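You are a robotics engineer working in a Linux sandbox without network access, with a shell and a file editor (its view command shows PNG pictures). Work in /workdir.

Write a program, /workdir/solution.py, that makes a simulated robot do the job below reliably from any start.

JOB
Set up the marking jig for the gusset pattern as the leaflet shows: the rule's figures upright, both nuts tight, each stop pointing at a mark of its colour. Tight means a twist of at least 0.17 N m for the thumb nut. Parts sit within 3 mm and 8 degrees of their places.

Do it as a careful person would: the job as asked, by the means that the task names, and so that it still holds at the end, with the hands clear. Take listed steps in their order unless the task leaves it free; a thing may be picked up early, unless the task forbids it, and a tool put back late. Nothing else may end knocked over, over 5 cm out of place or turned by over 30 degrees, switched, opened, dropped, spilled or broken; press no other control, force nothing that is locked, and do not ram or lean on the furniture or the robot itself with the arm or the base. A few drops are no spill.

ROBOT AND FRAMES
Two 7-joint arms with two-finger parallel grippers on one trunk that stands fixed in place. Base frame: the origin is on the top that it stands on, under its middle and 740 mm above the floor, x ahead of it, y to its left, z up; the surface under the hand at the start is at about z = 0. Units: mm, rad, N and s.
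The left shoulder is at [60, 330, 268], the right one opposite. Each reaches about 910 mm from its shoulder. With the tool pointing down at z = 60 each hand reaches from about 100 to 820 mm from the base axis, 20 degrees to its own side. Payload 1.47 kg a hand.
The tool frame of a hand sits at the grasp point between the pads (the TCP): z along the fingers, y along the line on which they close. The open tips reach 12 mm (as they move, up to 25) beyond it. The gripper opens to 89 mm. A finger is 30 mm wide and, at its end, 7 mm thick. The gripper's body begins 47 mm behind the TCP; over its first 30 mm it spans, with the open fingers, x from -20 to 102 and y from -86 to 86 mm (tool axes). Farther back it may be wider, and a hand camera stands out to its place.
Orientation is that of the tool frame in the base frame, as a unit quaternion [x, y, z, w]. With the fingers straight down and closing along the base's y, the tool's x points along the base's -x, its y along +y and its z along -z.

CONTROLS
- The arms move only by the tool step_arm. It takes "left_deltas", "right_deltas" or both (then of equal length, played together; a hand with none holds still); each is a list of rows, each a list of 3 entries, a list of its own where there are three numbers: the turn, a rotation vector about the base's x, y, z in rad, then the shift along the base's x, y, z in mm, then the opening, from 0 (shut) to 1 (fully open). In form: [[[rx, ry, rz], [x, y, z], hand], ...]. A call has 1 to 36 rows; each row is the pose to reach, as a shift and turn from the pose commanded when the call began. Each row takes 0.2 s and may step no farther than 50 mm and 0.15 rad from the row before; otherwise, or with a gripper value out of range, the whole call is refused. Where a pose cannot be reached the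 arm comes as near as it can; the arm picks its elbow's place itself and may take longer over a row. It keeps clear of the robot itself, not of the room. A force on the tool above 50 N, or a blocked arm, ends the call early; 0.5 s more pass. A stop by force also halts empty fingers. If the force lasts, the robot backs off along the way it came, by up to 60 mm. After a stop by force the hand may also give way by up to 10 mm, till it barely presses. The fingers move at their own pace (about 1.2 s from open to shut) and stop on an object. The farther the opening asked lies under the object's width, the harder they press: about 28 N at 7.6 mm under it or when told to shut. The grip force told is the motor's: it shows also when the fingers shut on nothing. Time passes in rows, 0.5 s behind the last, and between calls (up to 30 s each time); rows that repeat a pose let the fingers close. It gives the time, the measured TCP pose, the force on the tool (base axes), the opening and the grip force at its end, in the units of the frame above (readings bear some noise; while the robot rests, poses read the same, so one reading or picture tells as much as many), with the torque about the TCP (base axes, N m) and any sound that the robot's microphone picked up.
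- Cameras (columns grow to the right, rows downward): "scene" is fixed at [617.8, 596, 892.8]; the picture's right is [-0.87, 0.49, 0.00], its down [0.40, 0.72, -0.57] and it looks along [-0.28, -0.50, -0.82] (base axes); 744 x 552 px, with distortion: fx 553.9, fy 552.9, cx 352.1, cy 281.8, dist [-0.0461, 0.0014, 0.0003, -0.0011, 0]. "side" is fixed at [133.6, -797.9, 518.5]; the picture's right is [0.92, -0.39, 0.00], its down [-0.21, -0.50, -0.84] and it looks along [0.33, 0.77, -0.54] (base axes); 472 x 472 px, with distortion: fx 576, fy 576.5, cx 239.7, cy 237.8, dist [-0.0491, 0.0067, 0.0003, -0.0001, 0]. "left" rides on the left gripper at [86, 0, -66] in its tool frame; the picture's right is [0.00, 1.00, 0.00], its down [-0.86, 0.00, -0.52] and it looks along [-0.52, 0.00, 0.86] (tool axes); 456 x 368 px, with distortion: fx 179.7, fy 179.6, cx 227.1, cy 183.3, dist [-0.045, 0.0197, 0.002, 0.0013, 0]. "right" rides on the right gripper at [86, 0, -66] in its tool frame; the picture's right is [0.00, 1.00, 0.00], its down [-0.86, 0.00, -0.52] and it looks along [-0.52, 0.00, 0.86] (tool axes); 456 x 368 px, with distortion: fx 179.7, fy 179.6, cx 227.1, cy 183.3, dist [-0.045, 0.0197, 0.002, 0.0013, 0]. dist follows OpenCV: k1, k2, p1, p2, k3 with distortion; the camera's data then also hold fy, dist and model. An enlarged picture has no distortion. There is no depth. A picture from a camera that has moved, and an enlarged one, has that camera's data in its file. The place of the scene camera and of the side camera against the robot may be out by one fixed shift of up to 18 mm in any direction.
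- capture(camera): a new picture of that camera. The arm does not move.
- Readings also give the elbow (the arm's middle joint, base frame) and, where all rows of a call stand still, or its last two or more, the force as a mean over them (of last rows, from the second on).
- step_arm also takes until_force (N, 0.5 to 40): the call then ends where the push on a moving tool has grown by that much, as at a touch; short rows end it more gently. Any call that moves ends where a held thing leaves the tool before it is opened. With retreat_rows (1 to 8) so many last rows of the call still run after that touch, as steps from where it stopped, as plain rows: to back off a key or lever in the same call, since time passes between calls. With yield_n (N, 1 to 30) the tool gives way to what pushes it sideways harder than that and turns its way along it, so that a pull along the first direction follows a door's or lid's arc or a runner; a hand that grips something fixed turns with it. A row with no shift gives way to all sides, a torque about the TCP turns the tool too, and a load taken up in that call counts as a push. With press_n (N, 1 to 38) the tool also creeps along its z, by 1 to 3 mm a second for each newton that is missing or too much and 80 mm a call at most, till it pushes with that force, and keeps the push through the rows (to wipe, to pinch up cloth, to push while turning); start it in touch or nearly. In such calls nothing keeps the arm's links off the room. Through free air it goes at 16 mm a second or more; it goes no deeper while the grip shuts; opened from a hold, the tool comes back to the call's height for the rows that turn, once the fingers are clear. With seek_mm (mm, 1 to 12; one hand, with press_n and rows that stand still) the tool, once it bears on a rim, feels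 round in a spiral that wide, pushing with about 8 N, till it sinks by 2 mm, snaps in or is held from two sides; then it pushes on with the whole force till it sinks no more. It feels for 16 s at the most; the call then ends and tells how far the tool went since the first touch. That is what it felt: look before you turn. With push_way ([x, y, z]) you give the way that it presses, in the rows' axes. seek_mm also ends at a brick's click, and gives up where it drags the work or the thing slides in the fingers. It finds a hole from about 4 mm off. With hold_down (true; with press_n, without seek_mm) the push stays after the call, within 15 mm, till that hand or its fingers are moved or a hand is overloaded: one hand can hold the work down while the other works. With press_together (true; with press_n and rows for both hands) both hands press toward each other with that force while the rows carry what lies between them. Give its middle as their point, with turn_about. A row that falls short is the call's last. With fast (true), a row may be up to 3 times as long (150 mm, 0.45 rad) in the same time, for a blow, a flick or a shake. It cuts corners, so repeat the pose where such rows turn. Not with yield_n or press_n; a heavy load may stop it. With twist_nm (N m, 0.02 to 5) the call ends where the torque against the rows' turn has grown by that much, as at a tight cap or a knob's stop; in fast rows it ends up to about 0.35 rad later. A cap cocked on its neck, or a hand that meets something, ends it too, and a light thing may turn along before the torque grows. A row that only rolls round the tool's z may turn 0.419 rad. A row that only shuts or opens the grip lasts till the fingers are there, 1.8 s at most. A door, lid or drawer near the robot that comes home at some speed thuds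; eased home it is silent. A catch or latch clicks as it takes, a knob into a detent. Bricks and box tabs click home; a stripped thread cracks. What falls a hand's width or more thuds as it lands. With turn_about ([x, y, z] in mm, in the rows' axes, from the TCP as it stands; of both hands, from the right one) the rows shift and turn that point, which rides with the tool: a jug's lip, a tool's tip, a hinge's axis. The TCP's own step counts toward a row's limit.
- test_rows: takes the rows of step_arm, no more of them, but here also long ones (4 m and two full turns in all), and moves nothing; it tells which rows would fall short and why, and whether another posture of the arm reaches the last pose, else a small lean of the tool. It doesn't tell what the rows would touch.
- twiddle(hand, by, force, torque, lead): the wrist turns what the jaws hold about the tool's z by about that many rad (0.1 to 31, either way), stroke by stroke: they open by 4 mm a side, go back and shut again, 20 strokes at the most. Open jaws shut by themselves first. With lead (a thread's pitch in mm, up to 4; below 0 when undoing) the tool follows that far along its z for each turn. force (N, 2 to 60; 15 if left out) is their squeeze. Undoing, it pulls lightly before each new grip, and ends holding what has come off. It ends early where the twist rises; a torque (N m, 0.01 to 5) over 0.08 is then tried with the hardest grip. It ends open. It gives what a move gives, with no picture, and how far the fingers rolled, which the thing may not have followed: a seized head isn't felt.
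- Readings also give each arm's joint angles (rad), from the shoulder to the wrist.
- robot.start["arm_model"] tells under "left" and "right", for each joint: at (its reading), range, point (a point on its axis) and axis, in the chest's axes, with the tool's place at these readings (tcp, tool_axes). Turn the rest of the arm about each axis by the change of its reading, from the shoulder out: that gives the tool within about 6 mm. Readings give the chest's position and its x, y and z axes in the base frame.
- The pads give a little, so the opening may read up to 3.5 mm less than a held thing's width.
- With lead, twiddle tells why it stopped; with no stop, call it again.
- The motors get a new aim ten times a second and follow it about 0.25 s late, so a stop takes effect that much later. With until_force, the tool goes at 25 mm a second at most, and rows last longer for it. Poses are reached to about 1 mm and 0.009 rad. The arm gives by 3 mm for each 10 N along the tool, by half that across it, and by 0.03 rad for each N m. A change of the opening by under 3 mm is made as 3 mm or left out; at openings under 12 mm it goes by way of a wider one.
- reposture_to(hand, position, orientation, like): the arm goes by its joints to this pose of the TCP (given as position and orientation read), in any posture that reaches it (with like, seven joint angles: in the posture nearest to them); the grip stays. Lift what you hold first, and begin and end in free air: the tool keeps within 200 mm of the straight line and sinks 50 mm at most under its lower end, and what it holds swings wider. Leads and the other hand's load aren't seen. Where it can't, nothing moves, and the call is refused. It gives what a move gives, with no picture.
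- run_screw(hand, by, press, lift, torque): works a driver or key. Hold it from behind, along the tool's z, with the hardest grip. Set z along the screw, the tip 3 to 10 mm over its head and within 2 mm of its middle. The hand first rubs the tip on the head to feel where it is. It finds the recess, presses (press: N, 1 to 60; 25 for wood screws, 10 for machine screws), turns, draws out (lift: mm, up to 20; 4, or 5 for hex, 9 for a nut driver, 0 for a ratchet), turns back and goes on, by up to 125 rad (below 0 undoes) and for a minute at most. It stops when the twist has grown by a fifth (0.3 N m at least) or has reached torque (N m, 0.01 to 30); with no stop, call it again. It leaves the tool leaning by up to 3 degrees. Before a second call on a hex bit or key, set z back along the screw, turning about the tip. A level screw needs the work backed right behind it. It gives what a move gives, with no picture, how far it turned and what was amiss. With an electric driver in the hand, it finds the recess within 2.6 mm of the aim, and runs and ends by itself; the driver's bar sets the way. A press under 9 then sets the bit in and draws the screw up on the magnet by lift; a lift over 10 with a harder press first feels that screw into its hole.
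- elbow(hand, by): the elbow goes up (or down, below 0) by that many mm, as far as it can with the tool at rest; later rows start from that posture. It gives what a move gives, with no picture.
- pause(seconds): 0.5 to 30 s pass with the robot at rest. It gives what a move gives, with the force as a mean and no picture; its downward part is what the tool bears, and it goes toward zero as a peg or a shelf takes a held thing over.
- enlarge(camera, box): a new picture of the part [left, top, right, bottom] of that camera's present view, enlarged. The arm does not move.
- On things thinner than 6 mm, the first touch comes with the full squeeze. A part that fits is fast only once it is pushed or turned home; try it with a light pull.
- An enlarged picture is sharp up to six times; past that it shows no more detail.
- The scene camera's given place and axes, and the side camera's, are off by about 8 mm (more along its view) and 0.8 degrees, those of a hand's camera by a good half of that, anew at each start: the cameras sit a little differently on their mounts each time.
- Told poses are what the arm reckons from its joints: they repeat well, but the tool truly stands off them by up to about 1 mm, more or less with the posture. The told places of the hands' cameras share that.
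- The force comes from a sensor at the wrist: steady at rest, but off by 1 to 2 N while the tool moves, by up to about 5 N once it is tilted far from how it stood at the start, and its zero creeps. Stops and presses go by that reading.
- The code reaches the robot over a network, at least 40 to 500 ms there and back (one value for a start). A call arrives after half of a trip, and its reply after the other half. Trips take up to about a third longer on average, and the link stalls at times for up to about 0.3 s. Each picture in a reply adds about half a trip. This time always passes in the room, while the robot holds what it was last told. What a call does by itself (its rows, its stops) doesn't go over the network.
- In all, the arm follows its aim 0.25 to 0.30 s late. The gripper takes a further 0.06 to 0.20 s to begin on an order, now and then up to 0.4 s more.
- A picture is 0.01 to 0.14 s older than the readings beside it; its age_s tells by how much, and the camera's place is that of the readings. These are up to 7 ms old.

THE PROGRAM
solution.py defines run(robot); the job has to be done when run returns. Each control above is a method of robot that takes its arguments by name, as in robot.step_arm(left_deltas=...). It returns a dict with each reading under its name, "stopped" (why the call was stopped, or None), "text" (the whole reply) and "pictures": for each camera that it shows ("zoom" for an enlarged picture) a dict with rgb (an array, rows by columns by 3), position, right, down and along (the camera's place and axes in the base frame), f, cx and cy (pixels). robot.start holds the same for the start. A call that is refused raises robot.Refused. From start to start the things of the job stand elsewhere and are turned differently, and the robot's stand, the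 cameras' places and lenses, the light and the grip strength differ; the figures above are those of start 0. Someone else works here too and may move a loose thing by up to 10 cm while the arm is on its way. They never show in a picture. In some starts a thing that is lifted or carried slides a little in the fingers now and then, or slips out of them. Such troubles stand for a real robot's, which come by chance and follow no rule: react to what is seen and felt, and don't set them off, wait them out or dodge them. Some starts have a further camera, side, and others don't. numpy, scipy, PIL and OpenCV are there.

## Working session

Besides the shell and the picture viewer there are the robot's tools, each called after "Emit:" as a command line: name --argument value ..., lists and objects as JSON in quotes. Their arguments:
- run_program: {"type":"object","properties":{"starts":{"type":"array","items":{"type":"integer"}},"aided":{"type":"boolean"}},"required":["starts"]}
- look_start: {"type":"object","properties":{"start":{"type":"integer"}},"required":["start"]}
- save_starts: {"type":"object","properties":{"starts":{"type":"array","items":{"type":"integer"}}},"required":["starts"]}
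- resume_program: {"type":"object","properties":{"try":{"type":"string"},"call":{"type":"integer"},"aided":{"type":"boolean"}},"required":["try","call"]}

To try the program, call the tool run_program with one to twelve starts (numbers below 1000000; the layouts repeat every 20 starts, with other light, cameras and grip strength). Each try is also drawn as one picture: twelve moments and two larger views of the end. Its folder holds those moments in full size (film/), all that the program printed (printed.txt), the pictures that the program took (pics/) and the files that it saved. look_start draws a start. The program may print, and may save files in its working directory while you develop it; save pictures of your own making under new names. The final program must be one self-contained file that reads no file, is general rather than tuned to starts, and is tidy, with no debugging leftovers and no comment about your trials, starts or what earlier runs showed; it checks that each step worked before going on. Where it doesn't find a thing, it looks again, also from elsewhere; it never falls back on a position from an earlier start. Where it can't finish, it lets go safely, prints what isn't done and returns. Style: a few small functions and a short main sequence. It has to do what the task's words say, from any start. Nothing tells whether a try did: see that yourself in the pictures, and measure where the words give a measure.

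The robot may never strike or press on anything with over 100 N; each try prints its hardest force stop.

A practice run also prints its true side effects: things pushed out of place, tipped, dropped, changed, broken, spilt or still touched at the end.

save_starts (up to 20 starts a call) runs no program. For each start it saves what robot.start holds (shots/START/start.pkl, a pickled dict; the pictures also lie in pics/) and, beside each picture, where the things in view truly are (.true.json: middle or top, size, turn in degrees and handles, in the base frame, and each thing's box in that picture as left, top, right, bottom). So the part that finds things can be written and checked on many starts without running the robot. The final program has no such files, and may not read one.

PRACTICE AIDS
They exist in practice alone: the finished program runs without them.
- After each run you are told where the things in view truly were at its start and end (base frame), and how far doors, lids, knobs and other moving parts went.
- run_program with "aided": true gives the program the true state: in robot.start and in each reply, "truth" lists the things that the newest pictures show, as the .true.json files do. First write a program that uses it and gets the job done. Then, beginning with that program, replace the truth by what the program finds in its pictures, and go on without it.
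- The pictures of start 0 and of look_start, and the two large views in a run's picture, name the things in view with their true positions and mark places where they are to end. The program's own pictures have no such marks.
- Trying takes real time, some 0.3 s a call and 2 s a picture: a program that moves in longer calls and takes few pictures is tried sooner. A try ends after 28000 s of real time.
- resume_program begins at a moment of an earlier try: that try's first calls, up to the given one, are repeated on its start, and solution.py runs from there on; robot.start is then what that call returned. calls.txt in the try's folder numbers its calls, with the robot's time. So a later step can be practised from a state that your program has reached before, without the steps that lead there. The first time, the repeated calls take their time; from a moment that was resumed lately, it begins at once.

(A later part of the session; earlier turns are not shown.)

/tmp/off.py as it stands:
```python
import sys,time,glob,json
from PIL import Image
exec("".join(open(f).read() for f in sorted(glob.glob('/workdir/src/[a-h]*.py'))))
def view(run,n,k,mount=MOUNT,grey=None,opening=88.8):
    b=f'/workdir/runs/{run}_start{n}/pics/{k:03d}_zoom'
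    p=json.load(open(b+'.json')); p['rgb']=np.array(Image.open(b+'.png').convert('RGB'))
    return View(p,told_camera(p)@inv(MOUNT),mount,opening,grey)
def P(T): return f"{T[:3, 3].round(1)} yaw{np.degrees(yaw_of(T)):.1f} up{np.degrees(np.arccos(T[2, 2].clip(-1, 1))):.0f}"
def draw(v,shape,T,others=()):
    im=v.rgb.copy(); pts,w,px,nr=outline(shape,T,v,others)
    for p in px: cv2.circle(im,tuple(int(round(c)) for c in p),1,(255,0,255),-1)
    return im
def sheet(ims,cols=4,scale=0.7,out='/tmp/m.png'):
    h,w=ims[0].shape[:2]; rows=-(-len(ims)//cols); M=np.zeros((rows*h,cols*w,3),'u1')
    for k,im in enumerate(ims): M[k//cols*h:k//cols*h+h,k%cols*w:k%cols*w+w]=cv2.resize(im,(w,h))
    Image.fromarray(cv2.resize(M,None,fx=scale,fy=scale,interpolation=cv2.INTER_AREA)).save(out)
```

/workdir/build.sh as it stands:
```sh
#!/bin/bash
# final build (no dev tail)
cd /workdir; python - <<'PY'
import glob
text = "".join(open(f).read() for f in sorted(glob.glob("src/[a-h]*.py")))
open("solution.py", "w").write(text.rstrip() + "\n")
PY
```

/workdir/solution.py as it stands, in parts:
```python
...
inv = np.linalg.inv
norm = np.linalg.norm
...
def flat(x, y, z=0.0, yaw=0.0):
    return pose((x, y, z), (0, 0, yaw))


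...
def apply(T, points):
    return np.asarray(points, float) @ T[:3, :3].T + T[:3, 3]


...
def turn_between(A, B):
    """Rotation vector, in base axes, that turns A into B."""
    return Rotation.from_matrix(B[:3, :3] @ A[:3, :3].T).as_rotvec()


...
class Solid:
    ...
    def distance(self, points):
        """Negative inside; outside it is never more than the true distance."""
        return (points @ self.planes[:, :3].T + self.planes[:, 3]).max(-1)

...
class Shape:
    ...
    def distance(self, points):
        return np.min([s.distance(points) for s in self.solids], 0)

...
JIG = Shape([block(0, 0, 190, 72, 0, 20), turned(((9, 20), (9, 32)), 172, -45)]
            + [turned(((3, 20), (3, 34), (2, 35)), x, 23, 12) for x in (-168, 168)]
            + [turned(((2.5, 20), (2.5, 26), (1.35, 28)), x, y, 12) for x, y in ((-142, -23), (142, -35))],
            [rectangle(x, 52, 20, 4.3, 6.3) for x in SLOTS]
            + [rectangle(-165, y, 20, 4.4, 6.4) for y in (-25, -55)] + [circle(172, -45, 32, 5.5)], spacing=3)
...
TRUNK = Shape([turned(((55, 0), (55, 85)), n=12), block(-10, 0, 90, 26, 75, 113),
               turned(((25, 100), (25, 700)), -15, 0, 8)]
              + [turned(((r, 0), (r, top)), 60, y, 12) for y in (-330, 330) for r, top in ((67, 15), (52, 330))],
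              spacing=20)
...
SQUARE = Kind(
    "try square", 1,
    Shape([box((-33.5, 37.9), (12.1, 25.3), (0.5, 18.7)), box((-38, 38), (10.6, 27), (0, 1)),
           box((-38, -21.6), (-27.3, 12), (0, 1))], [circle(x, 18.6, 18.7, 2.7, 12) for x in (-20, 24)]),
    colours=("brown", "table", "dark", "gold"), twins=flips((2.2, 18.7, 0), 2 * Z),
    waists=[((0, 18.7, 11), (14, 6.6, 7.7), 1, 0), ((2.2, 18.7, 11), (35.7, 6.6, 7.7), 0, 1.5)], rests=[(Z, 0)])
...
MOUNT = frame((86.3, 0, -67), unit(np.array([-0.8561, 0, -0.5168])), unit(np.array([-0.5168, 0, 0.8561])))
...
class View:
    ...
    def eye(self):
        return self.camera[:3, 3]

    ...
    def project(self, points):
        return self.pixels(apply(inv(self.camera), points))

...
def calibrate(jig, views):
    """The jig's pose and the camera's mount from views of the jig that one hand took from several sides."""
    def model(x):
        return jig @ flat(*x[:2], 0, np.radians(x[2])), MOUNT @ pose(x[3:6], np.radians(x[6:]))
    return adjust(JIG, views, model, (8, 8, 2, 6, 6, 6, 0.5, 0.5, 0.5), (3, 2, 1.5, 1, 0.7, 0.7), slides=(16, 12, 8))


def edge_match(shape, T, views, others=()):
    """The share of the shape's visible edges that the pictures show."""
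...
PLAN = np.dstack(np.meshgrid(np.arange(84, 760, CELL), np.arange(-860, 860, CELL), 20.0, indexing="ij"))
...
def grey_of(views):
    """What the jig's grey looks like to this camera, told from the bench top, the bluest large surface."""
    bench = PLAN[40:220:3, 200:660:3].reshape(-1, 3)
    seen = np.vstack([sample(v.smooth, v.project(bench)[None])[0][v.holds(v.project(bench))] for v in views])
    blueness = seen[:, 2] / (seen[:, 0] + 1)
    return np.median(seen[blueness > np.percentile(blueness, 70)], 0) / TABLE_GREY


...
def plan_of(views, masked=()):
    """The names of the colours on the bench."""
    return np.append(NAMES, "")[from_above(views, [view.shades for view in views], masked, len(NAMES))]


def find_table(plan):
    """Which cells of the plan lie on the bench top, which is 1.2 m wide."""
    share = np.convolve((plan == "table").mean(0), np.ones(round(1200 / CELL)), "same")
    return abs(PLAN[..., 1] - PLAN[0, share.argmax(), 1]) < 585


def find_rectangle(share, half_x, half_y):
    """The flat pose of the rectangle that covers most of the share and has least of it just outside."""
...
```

View /tmp/m.png

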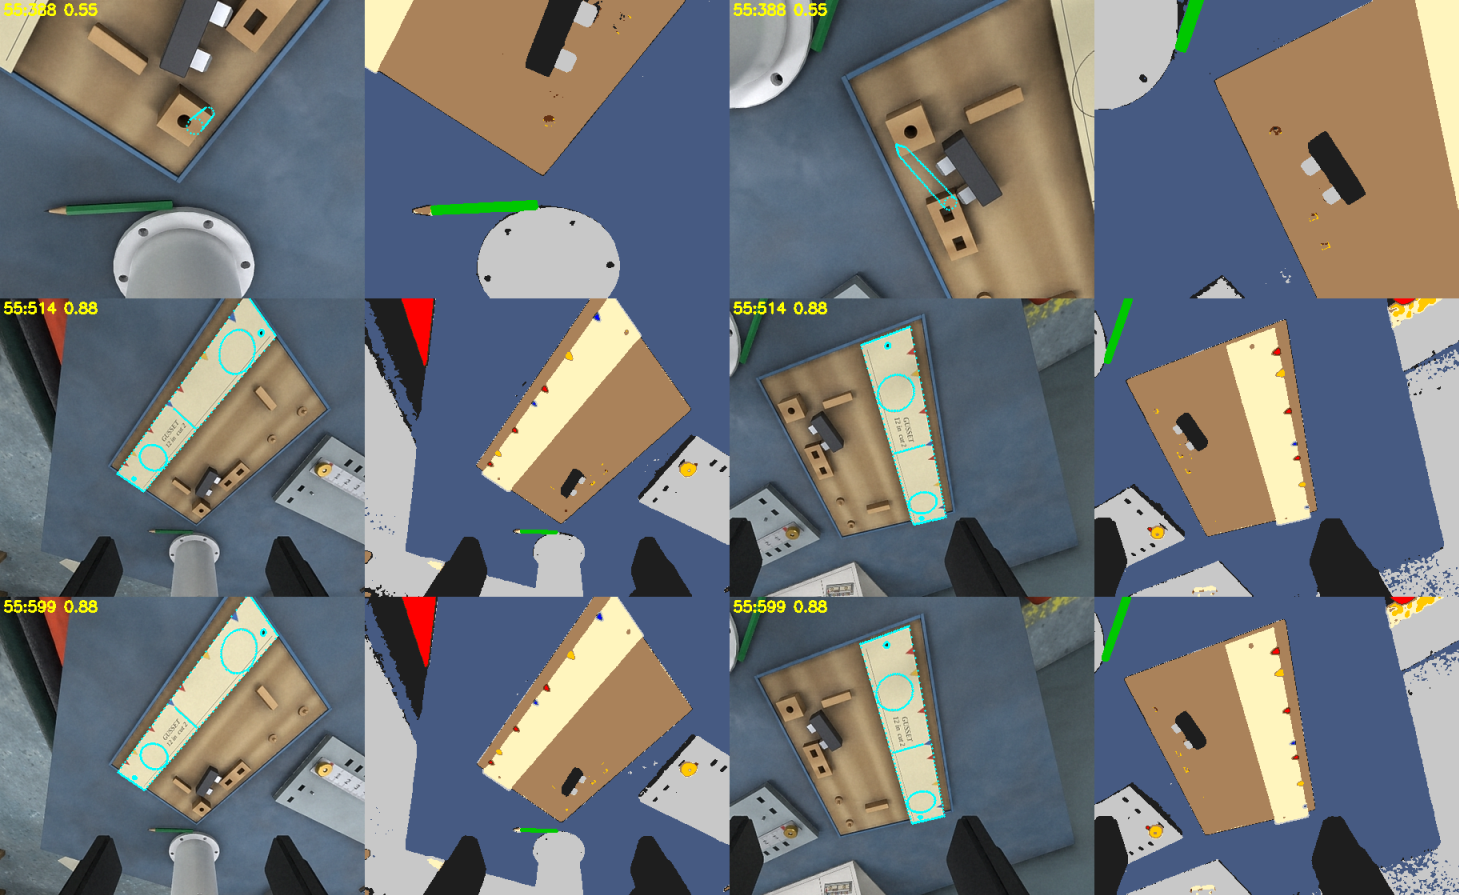

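```bash
cd /workdir; rm -f state129.pkl; ./build.sh; python -c "import solution"; wc -l solution.py; awk 'length>120' solution.py | wc -l; grep -n "open(\|pickle\|truth" solution.py; rm -rf /tmp/src_036; cp -r src /tmp/src_036; md5sum solution.py
```

```text
2033 solution.py
0
3226a4e1ab4161601b2d196fc494fad7  solution.py
```

Emit:
run_program --starts '[132,133,134,135,136,137,138,139,140,141,142,143]' --aided false

```text
start 132: the program ran to its end; ended at 1511 s after 776 calls; force stops 0; side effects: none; picture: runs/036_start132/film.png
truly, at the start (base frame, mm): marking jig middle [316.0, 57.0, 18.0], turned 180.0 degrees; gusset pattern middle [373.0, 388.0, 22.0], turned 3.0 degrees; inch rule middle [377.0, 310.0, 23.0], turned 3.0 degrees; end fence middle [360.0, 249.0, 24.0], turned -87.0 degrees; short pencil middle [271.0, 244.0, 61.0], turned -87.0 degrees; try square middle [216.0, -297.0, 17.0], turned -81.0 degrees; brass weight middle [227.0, -398.0, 25.0], turned -81.0 degrees; brass weight middle [400.0, -283.0, 25.0], turned 164.0 degrees; red notch stop middle [287.0, -265.0, 23.0], turned -157.0 degrees; yellow notch stop middle [407.0, -197.0, 27.0], turned 27.0 degrees; red notch stop middle [407.0, -389.0, 23.0], turned 112.0 degrees; blue notch stop middle [343.0, -215.0, 23.0], turned -74.0 degrees; red notch stop middle [456.0, -232.0, 23.0], turned -100.0 degrees; yellow notch stop middle [361.0, -383.0, 23.0], turned 28.0 degrees; blue notch stop middle [425.0, -346.0, 23.0], turned 111.0 degrees; thumb nut middle [450.0, 254.0, 20.0], turned -87.0 degrees
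truly, at the end (base frame, mm): marking jig middle [316.0, 57.0, 18.0], turned 180.0 degrees; gusset pattern middle [316.0, 80.0, 21.0], turned -180.0 degrees; inch rule middle [315.0, 34.0, 22.0], turned 180.0 degrees; end fence middle [481.0, 97.0, 23.0], turned -180.0 degrees; short pencil middle [144.0, 103.0, 60.0], turned -72.0 degrees; try square middle [278.0, 77.0, 32.0], turned 180.0 degrees; brass weight middle [207.0, 85.0, 40.0], turned 174.0 degrees; brass weight middle [403.0, 85.0, 40.0], turned -42.0 degrees; red notch stop middle [443.0, 9.0, 24.0], turned 180.0 degrees; yellow notch stop middle [418.0, 9.0, 24.0], turned 180.0 degrees; red notch stop middle [367.0, 10.0, 24.0], turned 180.0 degrees; blue notch stop middle [188.0, 10.0, 24.0], turned 180.0 degrees; red notch stop middle [291.0, 10.0, 24.0], turned -180.0 degrees; yellow notch stop middle [240.0, 10.0, 24.0], turned -179.0 degrees; blue notch stop middle [316.0, 10.0, 24.0], turned 180.0 degrees; thumb nut middle [484.0, 34.0, 30.0], turned 155.0 degrees
The jig is set up.

start 133: the program ran to its end; ended at 1702 s after 925 calls; force stops 0; side effects: none; picture: runs/036_start133/film.png
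truly, at the start (base frame, mm): marking jig middle [300.0, 170.0, 18.0], turned -90.0 degrees; gusset pattern middle [221.0, 577.0, 22.0], turned 2.0 degrees; inch rule middle [223.0, 499.0, 23.0], turned 2.0 degrees; end fence middle [205.0, 438.0, 24.0], turned -88.0 degrees; short pencil middle [115.0, 436.0, 61.0], turned -88.0 degrees; try square middle [155.0, -127.0, 17.0], turned -87.0 degrees; brass weight middle [239.0, -107.0, 25.0], turned 3.0 degrees; brass weight middle [227.0, -191.0, 25.0], turned 160.0 degrees; red notch stop middle [336.0, -138.0, 22.0], turned 99.0 degrees; yellow notch stop middle [393.0, -53.0, 23.0], turned -63.0 degrees; red notch stop middle [421.0, -229.0, 27.0], turned -51.0 degrees; blue notch stop middle [342.0, -80.0, 15.0], turned -2.0 degrees; red notch stop middle [408.0, -133.0, 23.0], turned 174.0 degrees; yellow notch stop middle [303.0, -180.0, 25.0], turned -87.0 degrees; blue notch stop middle [378.0, -176.0, 25.0], turned -87.0 degrees; thumb nut middle [294.0, 441.0, 20.0], turned -88.0 degrees
truly, at the end (base frame, mm): marking jig middle [300.0, 170.0, 18.0], turned -90.0 degrees; gusset pattern middle [277.0, 169.0, 21.0], turned -90.0 degrees; inch rule middle [323.0, 169.0, 22.0], turned -90.0 degrees; end fence middle [260.0, 335.0, 23.0], turned -90.0 degrees; short pencil middle [255.0, -2.0, 60.0], turned 145.0 degrees; try square middle [279.0, 133.0, 32.0], turned -90.0 degrees; brass weight middle [273.0, 255.0, 40.0], turned -71.0 degrees; brass weight middle [273.0, 61.0, 40.0], turned 145.0 degrees; red notch stop middle [347.0, 144.0, 24.0], turned -90.0 degrees; yellow notch stop middle [347.0, 272.0, 24.0], turned -90.0 degrees; red notch stop middle [348.0, 297.0, 24.0], turned -90.0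 degrees; blue notch stop middle [348.0, 43.0, 24.0], turned -90.0 degrees; red notch stop middle [347.0, 221.0, 24.0], turned -90.0 degrees; yellow notch stop middle [348.0, 94.0, 24.0], turned -90.0 degrees; blue notch stop middle [348.0, 170.0, 24.0], turned -90.0 degrees; thumb nut middle [323.0, 2.0, 30.0], turned -175.0 degrees
The jig is set up.

start 134: the program ran to its end; ended at 1542 s after 852 calls; force stops 0; side effects: none; picture: runs/036_start134/film.png
truly, at the start (base frame, mm): marking jig middle [334.0, 176.0, 18.0], turned 175.0 degrees; gusset pattern middle [376.0, 564.0, 22.0], turned 2.0 degrees; inch rule middle [378.0, 486.0, 23.0], turned 2.0 degrees; end fence middle [350.0, 389.0, 20.0], turned 46.0 degrees; short pencil middle [270.0, 424.0, 61.0], turned -88.0 degrees; try square middle [271.0, -135.0, 17.0], turned 95.0 degrees; brass weight middle [297.0, -237.0, 25.0], turned 103.0 degrees; brass weight middle [368.0, -119.0, 25.0], turned -103.0 degrees; red notch stop middle [422.0, -136.0, 25.0], turned -92.0 degrees; yellow notch stop middle [504.0, -68.0, 25.0], turned 35.0 degrees; red notch stop middle [509.0, -282.0, 13.0], turned 70.0 degrees; blue notch stop middle [422.0, -39.0, 16.0], turned -11.0 degrees; red notch stop middle [531.0, -136.0, 23.0], turned 22.0 degrees; yellow notch stop middle [420.0, -186.0, 25.0], turned -92.0 degrees; blue notch stop middle [496.0, -188.0, 25.0], turned -92.0 degrees; thumb nut middle [445.0, 406.0, 16.0], turned -69.0 degrees
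truly, at the end (base frame, mm): marking jig middle [334.0, 176.0, 18.0], turned 175.0 degrees; gusset pattern middle [336.0, 198.0, 21.0], turned 175.0 degrees; inch rule middle [333.0, 153.0, 22.0], turned 175.0 degrees; end fence middle [502.0, 202.0, 23.0], turned -4.0 degrees; short pencil middle [166.0, 235.0, 60.0], turned -105.0 degrees; try square middle [299.0, 199.0, 32.0], turned 175.0 degrees; brass weight middle [228.0, 211.0, 40.0], turned -124.0 degrees; brass weight middle [422.0, 196.0, 40.0], turned 87.0 degrees; red notch stop middle [456.0, 118.0, 24.0], turned 175.0 degrees; yellow notch stop middle [254.0, 135.0, 24.0], turned 175.0 degrees; red notch stop middle [305.0, 131.0, 24.0], turned 175.0 degrees; blue notch stop middle [203.0, 139.0, 24.0], turned 175.0 degrees; red notch stop middle [381.0, 124.0, 24.0], turned 176.0 degrees; yellow notch stop middle [432.0, 121.0, 24.0], turned 175.0 degrees; blue notch stop middle [330.0, 129.0, 24.0], turned 175.0 degrees; thumb nut middle [165.0, 167.0, 30.0], turned 27.0 degrees
Trying again: the try square does not lie as expected.
The jig is set up.

start 135: the program ran to its end; ended at 1862 s after 806 calls; force stops 0; side effects: none; picture: runs/036_start135/film.png
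truly, at the start (base frame, mm): marking jig middle [350.0, 70.0, 18.0], turned -90.0 degrees; gusset pattern middle [339.0, 492.0, 22.0], turned -14.0 degrees; inch rule middle [320.0, 416.0, 23.0], turned -14.0 degrees; end fence middle [253.0, 393.0, 21.0], turned 84.0 degrees; short pencil middle [198.0, 385.0, 61.0], turned -104.0 degrees; try square middle [193.0, -261.0, 17.0], turned -85.0 degrees; brass weight middle [255.0, -375.0, 25.0], turned 157.0 degrees; brass weight middle [280.0, -245.0, 25.0], turned 119.0 degrees; red notch stop middle [338.0, -258.0, 25.0], turned -85.0 degrees; yellow notch stop middle [479.0, -132.0, 16.0], turned 158.0 degrees; red notch stop middle [460.0, -360.0, 23.0], turned 121.0 degrees; blue notch stop middle [334.0, -208.0, 25.0], turned -85.0 degrees; red notch stop middle [448.0, -226.0, 23.0], turned 5.0 degrees; yellow notch stop middle [296.0, -303.0, 23.0], turned 172.0 degrees; blue notch stop middle [418.0, -301.0, 25.0], turned -85.0 degrees; thumb nut middle [373.0, 341.0, 20.0], turned -104.0 degrees
truly, at the end (base frame, mm): marking jig middle [350.0, 70.0, 18.0], turned -90.0 degrees; gusset pattern middle [327.0, 70.0, 21.0], turned -90.0 degrees; inch rule middle [373.0, 70.0, 22.0], turned -90.0 degrees; end fence middle [310.0, 235.0, 23.0], turned 90.0 degrees; short pencil middle [305.0, -102.0, 60.0], turned -129.0 degrees; try square middle [329.0, 33.0, 32.0], turned -90.0 degrees; brass weight middle [325.0, -39.0, 40.0], turned -144.0 degrees; brass weight middle [323.0, 155.0, 40.0], turned -14.0 degrees; red notch stop middle [397.0, 197.0, 24.0], turned -90.0 degrees; yellow notch stop middle [397.0, 172.0, 24.0], turned -90.0 degrees; red notch stop middle [397.0, 45.0, 24.0], turned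 -90.0 degrees; blue notch stop middle [397.0, 70.0, 24.0], turned -90.0 degrees; red notch stop middle [397.0, 121.0, 24.0], turned -90.0 degrees; yellow notch stop middle [398.0, -6.0, 24.0], turned -90.0 degrees; blue notch stop middle [398.0, -56.0, 24.0], turned -90.0 degrees; thumb nut middle [373.0, -98.0, 30.0], turned -175.0 degrees
The jig is set up.

start 136: the program ran to its end; ended at 2094 s after 938 calls; force stops 0; side effects: none; picture: runs/036_start136/film.png
truly, at the start (base frame, mm): marking jig middle [400.0, 170.0, 18.0], turned -90.0 degrees; gusset pattern middle [345.0, 576.0, 22.0], turned 12.0 degrees; inch rule middle [361.0, 499.0, 23.0], turned 12.0 degrees; end fence middle [353.0, 436.0, 24.0], turned -78.0 degrees; short pencil middle [265.0, 418.0, 61.0], turned -78.0 degrees; try square middle [268.0, -120.0, 17.0], turned -90.0 degrees; brass weight middle [263.0, -221.0, 25.0], turned -90.0 degrees; brass weight middle [338.0, -221.0, 25.0], turned -90.0 degrees; red notch stop middle [365.0, -152.0, 23.0], turned -176.0 degrees; yellow notch stop middle [488.0, -80.0, 25.0], turned -90.0 degrees; red notch stop middle [450.0, -275.0, 16.0], turned 88.0 degrees; blue notch stop middle [412.0, -80.0, 25.0], turned -90.0 degrees; red notch stop middle [556.0, -144.0, 16.0], turned 151.0 degrees; yellow notch stop middle [412.0, -180.0, 25.0], turned -90.0 degrees; blue notch stop middle [519.0, -184.0, 21.0], turned 0.0 degrees; thumb nut middle [473.0, 457.0, 14.0], turned 20.0 degrees
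truly, at the end (base frame, mm): marking jig middle [400.0, 170.0, 18.0], turned -90.0 degrees; gusset pattern middle [377.0, 170.0, 21.0], turned -90.0 degrees; inch rule middle [423.0, 170.0, 22.0], turned -90.0 degrees; end fence middle [360.0, 335.0, 23.0], turned 90.0 degrees; short pencil middle [355.0, -2.0, 60.0], turned -159.0 degrees; try square middle [379.0, 133.0, 32.0], turned -90.0 degrees; brass weight middle [372.0, 62.0, 40.0], turned -102.0 degrees; brass weight middle [375.0, 255.0, 40.0], turned 33.0 degrees; red notch stop middle [448.0, 297.0, 24.0], turned -90.0 degrees; yellow notch stop middle [447.0, 271.0, 24.0], turned -90.0 degrees; red notch stop middle [447.0, 221.0, 24.0], turned -90.0 degrees; blue notch stop middle [447.0, 170.0, 24.0], turned -90.0 degrees; red notch stop middle [447.0, 145.0, 24.0], turned -90.0 degrees; yellow notch stop middle [448.0, 94.0, 24.0], turned -90.0 degrees; blue notch stop middle [448.0, 43.0, 24.0], turned -90.0 degrees; thumb nut middle [423.0, 338.0, 30.0], turned 113.0 degrees
Trying again: the left hand was stopped on its way.
Trying again: the try square does not lie as expected.
Trying again: the try square did not come up.
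The jig is set up.

start 137: the program ran to its end; ended at 1815 s after 862 calls; force stops 0; side effects: none; picture: runs/036_start137/film.png
truly, at the start (base frame, mm): marking jig middle [340.0, 130.0, 18.0], turned 141.0 degrees; gusset pattern middle [295.0, 519.0, 22.0], turned 10.0 degrees; inch rule middle [308.0, 443.0, 23.0], turned 10.0 degrees; end fence middle [252.0, 362.0, 24.0], turned -159.0 degrees; short pencil middle [210.0, 365.0, 61.0], turned -80.0 degrees; try square middle [252.0, -175.0, 17.0], turned -160.0 degrees; brass weight middle [223.0, -299.0, 25.0], turned -76.0 degrees; brass weight middle [296.0, -281.0, 25.0], turned -76.0 degrees; red notch stop middle [346.0, -175.0, 25.0], turned -76.0 degrees; yellow notch stop middle [435.0, -95.0, 20.0], turned 29.0 degrees; red notch stop middle [472.0, -243.0, 23.0], turned -44.0 degrees; blue notch stop middle [334.0, -126.0, 25.0], turned -76.0 degrees; red notch stop middle [420.0, -157.0, 25.0], turned -76.0 degrees; yellow notch stop middle [327.0, -217.0, 23.0], turned 101.0 degrees; blue notch stop middle [412.0, -213.0, 23.0], turned -179.0 degrees; thumb nut middle [347.0, 402.0, 14.0], turned 172.0 degrees
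truly, at the end (base frame, mm): marking jig middle [340.0, 130.0, 18.0], turned 141.0 degrees; gusset pattern middle [354.0, 148.0, 21.0], turned 141.0 degrees; inch rule middle [325.0, 113.0, 22.0], turned 141.0 degrees; end fence middle [493.0, 57.0, 23.0], turned 141.0 degrees; short pencil middle [235.0, 274.0, 60.0], turned 107.0 degrees; try square middle [324.0, 170.0, 32.0], turned 141.0 degrees; brass weight middle [423.0, 97.0, 40.0], turned 82.0 degrees; brass weight middle [273.0, 219.0, 40.0], turned -128.0 degrees; red notch stop middle [409.0, 13.0, 24.0], turned 142.0 degrees; yellow notch stop middle [251.0, 141.0, 24.0], turned 141.0 degrees; red notch stop middle [290.0, 109.0, 24.0], turned 141.0 degrees; blue notch stop middle [211.0, 173.0, 24.0], turned 141.0 degrees; red notch stop middle [350.0, 61.0, 24.0], turned 141.0 degrees; yellow notch stop middle [389.0, 29.0, 24.0], turned 141.0 degrees; blue notch stop middle [310.0, 93.0, 24.0], turned 141.0 degrees; thumb nut middle [195.0, 218.0, 30.0], turned -41.0 degrees
The jig is set up.

start 138: the program ran to its end; ended at 1442 s after 796 calls; force stops 0; side effects: none; picture: runs/036_start138/film.png
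truly, at the start (base frame, mm): marking jig middle [361.0, 89.0, 18.0], turned -177.0 degrees; gusset pattern middle [401.0, 600.0, 22.0], turned -6.0 degrees; inch rule middle [393.0, 522.0, 23.0], turned -6.0 degrees; end fence middle [540.0, 376.0, 15.0], turned 1.0 degrees; short pencil middle [277.0, 474.0, 61.0], turned -96.0 degrees; try square middle [247.0, -101.0, 17.0], turned -104.0 degrees; brass weight middle [301.0, -227.0, 25.0], turned -76.0 degrees; brass weight middle [363.0, -239.0, 25.0], turned -2.0 degrees; red notch stop middle [361.0, -101.0, 23.0], turned -114.0 degrees; yellow notch stop middle [536.0, -54.0, 27.0], turned 116.0 degrees; red notch stop middle [452.0, -279.0, 16.0], turned -70.0 degrees; blue notch stop middle [415.0, -33.0, 8.0], turned -13.0 degrees; red notch stop middle [488.0, -130.0, 25.0], turned -90.0 degrees; yellow notch stop middle [333.0, -158.0, 23.0], turned 58.0 degrees; blue notch stop middle [488.0, -180.0, 25.0], turned -90.0 degrees; thumb nut middle [431.0, 434.0, 17.0], turned -54.0 degrees
truly, at the end (base frame, mm): marking jig middle [361.0, 89.0, 18.0], turned -177.0 degrees; gusset pattern middle [360.0, 112.0, 21.0], turned -177.0 degrees; inch rule middle [363.0, 66.0, 22.0], turned -177.0 degrees; end fence middle [524.0, 138.0, 23.0], turned -177.0 degrees; short pencil middle [186.0, 125.0, 60.0], turned -153.0 degrees; try square middle [322.0, 107.0, 32.0], turned -177.0 degrees; brass weight middle [446.0, 121.0, 40.0], turned -42.0 degrees; brass weight middle [253.0, 110.0, 40.0], turned -55.0 degrees; red notch stop middle [414.0, 44.0, 24.0], turned -177.0 degrees; yellow notch stop middle [288.0, 38.0, 24.0], turned -177.0 degrees; red notch stop middle [338.0, 40.0, 24.0], turned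 -177.0 degrees; blue notch stop middle [237.0, 35.0, 24.0], turned -177.0 degrees; red notch stop middle [491.0, 48.0, 24.0], turned -177.0 degrees; yellow notch stop middle [465.0, 47.0, 24.0], turned -177.0 degrees; blue notch stop middle [364.0, 42.0, 24.0], turned -177.0 degrees; thumb nut middle [194.0, 57.0, 30.0], turned -170.0 degrees
Trying again: the red stop has slipped.
The jig is set up.

start 139: the program ran to its end; ended at 1549 s after 755 calls; force stops 0; side effects: none; picture: runs/036_start139/film.png
truly, at the start (base frame, mm): marking jig middle [362.0, 119.0, 18.0], turned 54.0 degrees; gusset pattern middle [323.0, 541.0, 22.0], turned 13.0 degrees; inch rule middle [340.0, 465.0, 23.0], turned 13.0 degrees; end fence middle [209.0, 370.0, 22.0], turned 18.0 degrees; short pencil middle [246.0, 382.0, 61.0], turned -77.0 degrees; try square middle [196.0, -165.0, 17.0], turned -105.0 degrees; brass weight middle [207.0, -275.0, 25.0], turned 62.0 degrees; brass weight middle [370.0, -309.0, 25.0], turned 1.0 degrees; red notch stop middle [284.0, -190.0, 23.0], turned -77.0 degrees; yellow notch stop middle [435.0, -170.0, 25.0], turned -95.0 degrees; red notch stop middle [534.0, -279.0, 16.0], turned 55.0 degrees; blue notch stop middle [360.0, -163.0, 25.0], turned -95.0 degrees; red notch stop middle [431.0, -220.0, 25.0], turned -95.0 degrees; yellow notch stop middle [294.0, -254.0, 23.0], turned 88.0 degrees; blue notch stop middle [540.0, -225.0, 16.0], turned -137.0 degrees; thumb nut middle [398.0, 394.0, 16.0], turned -71.0 degrees
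truly, at the end (base frame, mm): marking jig middle [361.0, 119.0, 18.0], turned 54.0 degrees; gusset pattern middle [380.0, 106.0, 21.0], turned 54.0 degrees; inch rule middle [343.0, 133.0, 22.0], turned 54.0 degrees; end fence middle [296.0, -38.0, 23.0], turned 54.0 degrees; short pencil middle [500.0, 232.0, 60.0], turned -145.0 degrees; try square middle [401.0, 138.0, 32.0], turned 54.0 degrees; brass weight middle [333.0, 36.0, 40.0], turned 100.0 degrees; brass weight middle [447.0, 190.0, 40.0], turned 15.0 degrees; red notch stop middle [248.0, 45.0, 24.0], turned 54.0 degrees; yellow notch stop middle [263.0, 66.0, 24.0], turned 54.0 degrees; red notch stop middle [338.0, 168.0, 24.0], turned 54.0 degrees; blue notch stop middle [323.0, 148.0, 24.0], turned 54.0 degrees; red notch stop middle [293.0, 107.0, 24.0], turned 54.0 degrees; yellow notch stop middle [368.0, 209.0, 24.0], turned 54.0 degrees; blue notch stop middle [398.0, 250.0, 24.0], turned 54.0 degrees; thumb nut middle [442.0, 268.0, 30.0], turned -171.0 degrees
The jig is set up.

start 140: the program ran to its end; ended at 4025 s after 2191 calls; force stops 0; side effects: none; picture: runs/036_start140/film.png
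truly, at the start (base frame, mm): marking jig middle [400.0, 20.0, 18.0], turned -90.0 degrees; gusset pattern middle [425.0, 448.0, 22.0], turned -9.0 degrees; inch rule middle [414.0, 371.0, 23.0], turned -9.0 degrees; end fence middle [385.0, 315.0, 24.0], turned -99.0 degrees; short pencil middle [296.0, 328.0, 61.0], turned -99.0 degrees; try square middle [253.0, -263.0, 17.0], turned -127.0 degrees; brass weight middle [250.0, -348.0, 25.0], turned -103.0 degrees; brass weight middle [347.0, -285.0, 25.0], turned -66.0 degrees; red notch stop middle [413.0, -289.0, 25.0], turned -93.0 degrees; yellow notch stop middle [519.0, -257.0, 23.0], turned -72.0 degrees; red notch stop middle [514.0, -400.0, 21.0], turned 177.0 degrees; blue notch stop middle [416.0, -239.0, 25.0], turned -93.0 degrees; red notch stop middle [489.0, -293.0, 25.0], turned -93.0 degrees; yellow notch stop middle [441.0, -369.0, 15.0], turned 145.0 degrees; blue notch stop middle [524.0, -343.0, 23.0], turned 143.0 degrees; thumb nut middle [474.0, 301.0, 20.0], turned -99.0 degrees
truly, at the end (base frame, mm): marking jig middle [400.0, 20.0, 18.0], turned -90.0 degrees; gusset pattern middle [377.0, 19.0, 21.0], turned -90.0 degrees; inch rule middle [423.0, 21.0, 22.0], turned -90.0 degrees; end fence middle [360.0, 185.0, 23.0], turned 91.0 degrees; short pencil middle [296.0, 328.0, 61.0], turned -99.0 degrees; try square middle [381.0, -19.0, 32.0], turned -90.0 degrees; brass weight middle [249.0, -348.0, 25.0], turned -103.0 degrees; brass weight middle [347.0, -285.0, 25.0], turned -66.0 degrees; red notch stop middle [447.0, 148.0, 24.0], turned -89.0 degrees; yellow notch stop middle [447.0, 122.0, 24.0], turned -90.0 degrees; red notch stop middle [447.0, -5.0, 24.0], turned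 -90.0 degrees; blue notch stop middle [447.0, 20.0, 24.0], turned -90.0 degrees; red notch stop middle [447.0, 71.0, 24.0], turned -90.0 degrees; yellow notch stop middle [447.0, -56.0, 24.0], turned -90.0 degrees; blue notch stop middle [447.0, -106.0, 24.0], turned -90.0 degrees; thumb nut middle [423.0, -148.0, 30.0], turned -171.0 degrees
Looking again: the fingers don't get around the nut.
Trying again: the fingers don't get around the pattern.
Looking again: the try square could not be fitted.
Looking again: the try square was not found.
Looking again: the try square was not found.
Not done: the try square was not found. Still to be fitted: pencil, try square, weight.

start 141: the program ran to its end; ended at 1686 s after 805 calls; force stops 0; side effects: none; picture: runs/036_start141/film.png
truly, at the start (base frame, mm): marking jig middle [336.0, 23.0, 18.0], turned 23.0 degrees; gusset pattern middle [409.0, 445.0, 22.0], turned -5.0 degrees; inch rule middle [402.0, 367.0, 23.0], turned -5.0 degrees; end fence middle [378.0, 309.0, 24.0], turned -95.0 degrees; short pencil middle [288.0, 316.0, 61.0], turned -95.0 degrees; try square middle [239.0, -220.0, 17.0], turned -123.0 degrees; brass weight middle [212.0, -345.0, 25.0], turned -108.0 degrees; brass weight middle [321.0, -311.0, 25.0], turned -49.0 degrees; red notch stop middle [382.0, -304.0, 25.0], turned -108.0 degrees; yellow notch stop middle [545.0, -203.0, 16.0], turned 175.0 degrees; red notch stop middle [424.0, -423.0, 25.0], turned -108.0 degrees; blue notch stop middle [441.0, -251.0, 23.0], turned -23.0 degrees; red notch stop middle [601.0, -337.0, 8.0], turned -66.0 degrees; yellow notch stop middle [394.0, -390.0, 23.0], turned -34.0 degrees; blue notch stop middle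 [440.0, -375.0, 25.0], turned -108.0 degrees; thumb nut middle [483.0, 298.0, 15.0], turned 41.0 degrees
truly, at the end (base frame, mm): marking jig middle [336.0, 23.0, 18.0], turned 23.0 degrees; gusset pattern middle [345.0, 3.0, 21.0], turned 23.0 degrees; inch rule middle [327.0, 44.0, 22.0], turned 23.0 degrees; end fence middle [200.0, -79.0, 23.0], turned -157.0 degrees; short pencil middle [512.0, 50.0, 60.0], turned 27.0 degrees; try square middle [379.0, 18.0, 32.0], turned 23.0 degrees; brass weight middle [445.0, 40.0, 40.0], turned -69.0 degrees; brass weight middle [269.0, -36.0, 40.0], turned -42.0 degrees; red notch stop middle [270.0, 47.0, 24.0], turned 23.0 degrees; yellow notch stop middle [387.0, 97.0, 24.0], turned 23.0 degrees; red notch stop middle [201.0, 17.0, 24.0], turned 24.0 degrees; blue notch stop middle [317.0, 67.0, 24.0], turned 23.0 degrees; red notch stop middle [341.0, 77.0, 24.0], turned 23.0 degrees; yellow notch stop middle [224.0, 27.0, 24.0], turned 23.0 degrees; blue notch stop middle [433.0, 117.0, 24.0], turned 22.0 degrees; thumb nut middle [173.0, -23.0, 30.0], turned -16.0 degrees
Trying again: the fence did not come up.
The jig is set up.

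start 142: the program ran to its end; ended at 1816 s after 913 calls; force stops 0; side effects: none; picture: runs/036_start142/film.png
truly, at the start (base frame, mm): marking jig middle [332.0, 148.0, 18.0], turned 155.0 degrees; gusset pattern middle [364.0, 541.0, 22.0], turned -9.0 degrees; inch rule middle [352.0, 464.0, 23.0], turned -9.0 degrees; end fence middle [275.0, 395.0, 21.0], turned 81.0 degrees; short pencil middle [234.0, 422.0, 61.0], turned -99.0 degrees; try square middle [226.0, -222.0, 17.0], turned -81.0 degrees; brass weight middle [236.0, -322.0, 25.0], turned -81.0 degrees; brass weight middle [316.0, -269.0, 25.0], turned 74.0 degrees; red notch stop middle [326.0, -213.0, 23.0], turned -74.0 degrees; yellow notch stop middle [437.0, -89.0, 16.0], turned -148.0 degrees; red notch stop middle [445.0, -318.0, 23.0], turned 54.0 degrees; blue notch stop middle [362.0, -160.0, 25.0], turned -81.0 degrees; red notch stop middle [546.0, -150.0, 16.0], turned 104.0 degrees; yellow notch stop middle [378.0, -259.0, 25.0], turned -81.0 degrees; blue notch stop middle [453.0, -247.0, 25.0], turned -81.0 degrees; thumb nut middle [383.0, 355.0, 12.0], turned 171.0 degrees
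truly, at the end (base frame, mm): marking jig middle [332.0, 148.0, 18.0], turned 155.0 degrees; gusset pattern middle [342.0, 169.0, 21.0], turned 155.0 degrees; inch rule middle [322.0, 127.0, 22.0], turned 155.0 degrees; end fence middle [498.0, 114.0, 23.0], turned 154.0 degrees; short pencil middle [196.0, 263.0, 60.0], turned -91.0 degrees; try square middle [306.0, 182.0, 32.0], turned 155.0 degrees; brass weight middle [246.0, 220.0, 40.0], turned -125.0 degrees; brass weight middle [421.0, 136.0, 40.0], turned -178.0 degrees; red notch stop middle [427.0, 51.0, 24.0], turned 155.0 degrees; yellow notch stop middle [243.0, 138.0, 24.0], turned 154.0 degrees; red notch stop middle [289.0, 116.0, 24.0], turned 155.0 degrees; blue notch stop middle [312.0, 105.0, 24.0], turned 155.0 degrees; red notch stop middle [358.0, 84.0, 24.0], turned 155.0 degrees; yellow notch stop middle [404.0, 62.0, 24.0], turned 155.0 degrees; blue notch stop middle [197.0, 159.0, 24.0], turned 155.0 degrees; thumb nut middle [170.0, 199.0, 30.0], turned 101.0 degrees
The jig is set up.

start 143: the program ran to its end; ended at 2587 s after 1393 calls; force stops 0; side effects: none; picture: runs/036_start143/film.png
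truly, at the start (base frame, mm): marking jig middle [363.0, 258.0, 18.0], turned 2.0 degrees; gusset pattern middle [337.0, 600.0, 22.0], turned 0.0 degrees; inch rule middle [336.0, 522.0, 23.0], turned 0.0 degrees; end fence middle [316.0, 462.0, 24.0], turned -90.0 degrees; short pencil middle [226.0, 462.0, 61.0], turned -90.0 degrees; try square middle [248.0, -90.0, 17.0], turned 0.0 degrees; brass weight middle [418.0, -167.0, 25.0], turned 116.0 degrees; brass weight middle [325.0, -177.0, 25.0], turned 9.0 degrees; red notch stop middle [337.0, -51.0, 23.0], turned 180.0 degrees; yellow notch stop middle [429.0, 12.0, 23.0], turned -162.0 degrees; red notch stop middle [529.0, -209.0, 8.0], turned 6.0 degrees; blue notch stop middle [349.0, -16.0, 15.0], turned 4.0 degrees; red notch stop middle [424.0, -35.0, 15.0], turned -15.0 degrees; yellow notch stop middle [402.0, -109.0, 25.0], turned -80.0 degrees; blue notch stop middle [564.0, -78.0, 8.0], turned 67.0 degrees; thumb nut middle [406.0, 461.0, 20.0], turned -90.0 degrees
truly, at the end (base frame, mm): marking jig middle [363.0, 258.0, 18.0], turned 3.0 degrees; gusset pattern middle [364.0, 235.0, 21.0], turned 3.0 degrees; inch rule middle [361.0, 281.0, 22.0], turned 2.0 degrees; end fence middle [200.0, 211.0, 23.0], turned -177.0 degrees; short pencil middle [536.0, 221.0, 60.0], turned 131.0 degrees; try square middle [404.0, 240.0, 32.0], turned 2.0 degrees; brass weight middle [277.0, 227.0, 40.0], turned 77.0 degrees; brass weight middle [472.0, 236.0, 40.0], turned 48.0 degrees; red notch stop middle [234.0, 300.0, 24.0], turned 1.0 degrees; yellow notch stop middle [260.0, 301.0, 24.0], turned 3.0 degrees; red notch stop middle [310.0, 304.0, 24.0], turned 2.0 degrees; blue notch stop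 middle [361.0, 306.0, 24.0], turned 2.0 degrees; red notch stop middle [386.0, 307.0, 24.0], turned 2.0 degrees; yellow notch stop middle [437.0, 309.0, 24.0], turned 3.0 degrees; blue notch stop middle [488.0, 311.0, 24.0], turned 3.0 degrees; thumb nut middle [194.0, 274.0, 30.0], turned 159.0 degrees
Trying again: the left hand was stopped on its way.
Trying again: the fingers don't get around the red stop.
Trying again: the fingers don't get around the red stop.
Trying again: the fingers don't get around the blue stop.
Trying again: the try square did not come up.
The jig is set up.
```

```bash
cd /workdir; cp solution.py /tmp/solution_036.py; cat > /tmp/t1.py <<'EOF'
exec(open('/tmp/off.py').read())
import pickle
def V(n,ks,grey=None):
    vs=[view('036',n,k) for k in ks]; g=grey_of(vs) if grey is None else grey
    for v in vs: v.grey=g
    return vs
out={}
for n in (140,143):
    ks=sorted(int(f.split('/')[-1].split('_')[0]) for f in glob.glob(f'/workdir/runs/036_start{n}/pics/*_zoom.png'))
    L=V(n,ks[:4]); R=V(n,ks[4:8]); gl,gr=L[0].grey,R[0].grey
    views=L+R; plan=plan_of(views); top=find_table(plan)&(TRUNK.distance(PLAN)>8)
    J=find_rectangle((plan=="pale")*top,190,72)
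    for side,close,far in (('right',V(n,ks[8:12],gr),R),('left',V(n,ks[12:16],gl),L)):
        res=[]
        for turn in (0,np.pi):
            T,m=calibrate(J@flat(0,0,0,turn),close+far)
            res.append(([round(float(edge_match(JIG,T,[v])),2) for v in close],T,m))
        res.sort(key=lambda r:-np.mean(r[0])); J=res[0][1]; D=inv(MOUNT)@res[0][2]
        print(n,side,res[0][0],res[1][0],P(J),D[:3,3].round(1),np.degrees(turn_between(np.eye(4),D)).round(2),far[0].grey.round(),flush=True); out[n,side]=(J,res[0][2],far[0].grey,top)
pickle.dump(out,open('/tmp/cal036.pkl','wb'))
# timeline of pictures that look at the square's place
n=140; J=out[n,'right'][0]; c=apply(J@flat(38,-20.2,22),SQUARE.shape.centre)
ks=sorted(int(f.split('/')[-1].split('_')[0]) for f in glob.glob(f'/workdir/runs/036_start{n}/pics/*_zoom.png'))
s=''
for k in ks:
    v=view('036',n,k); p=v.project(c)
    if norm(p-v.size/2)<45 and k>700: s+=f"{k}:{norm(v.eye-c):.0f} "
print(s[:2500])
EOF
export OMP_NUM_THREADS=1 OPENBLAS_NUM_THREADS=1; python /tmp/t1.py
```

```text
140 right [0.76, 0.85, 0.88, 0.82] [0.13, 0.16, 0.24, 0.16] [399.9  20.3   0. ] yaw-89.9 up0 [2.1 0.1 1.5] [-0.4   0.07 -0.16] [134. 132. 134.]
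140 left [0.82, 0.87, 0.88, 0.9] [0.13, 0.23, 0.28, 0.09] [399.9  20.9   0. ] yaw-90.0 up0 [1.  8.  2.3] [-0.03  0.32 -0.25] [135. 145. 153.]
143 right [0.81, 0.74, 0.8, 0.7] [0.21, 0.18, 0.24, 0.23] [363.7 257.8   0. ] yaw2.4 up0 [ -3.5   0.3 -14.8] [ 0.36  0.34 -0.03] [114. 125. 132.]
143 left [0.78, 0.87, 0.88, 0.75] [0.31, 0.39, 0.33, 0.35] [365.1 257.8   0. ] yaw2.6 up0 [ 4.8 -2.3 -2.4] [-0.55 -0.05 -0.13] [128. 134. 138.]
817:141 818:141 820:128 821:128 823:129 824:129 826:129 827:129 837:220 842:220 845:150 851:141 852:141 854:128 855:128 857:128 858:128 860:128 861:128 873:221 878:219 880:150 886:141 887:141 889:128 890:128 900:220 905:221 908:151 915:142 916:142 918:126 919:126 931:221 936:219 938:149 944:140 945:140 947:126 948:126 960:220 965:219 967:150 973:140 974:140 977:127 978:127 988:219 993:219 995:149 1001:141 1002:141 1004:128 1005:128 1018:220 1023:219 1025:149 1031:142 1032:141 1034:124 1035:124 1037:124 1038:124 1050:220 1087:243 1091:244 1095:233 1096:233 1138:247 1142:245 1146:230 1147:230 1189:241 1193:247 1197:233 1198:233 1266:245 1270:245 1274:231 1275:231 1320:247 1324:245 1328:229 1368:240 1372:246 1376:234 1377:234 1417:248 1421:243 1425:231 1426:231 1525:247 1529:246 1533:230 1575:240 1579:247 1583:233 1584:233 1667:245 1671:246 1675:231 1676:231 1719:247 1723:246 1728:230 1772:241 1776:247 1780:234 1781:234 1820:246 1824:244 1828:231 1829:231 1885:242 1889:247 1893:232 1894:232 1935:247 1939:245 1943:230 1944:230 1985:241 1989:246 1993:234 1994:234 2077:246 2081:244 2085:231 2086:231 2130:247 2134:245 2138:229 2139:229 2184:240 2188:246 2192:234 2193:234 2232:245 2236:245 2240:231 2241:231 
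```

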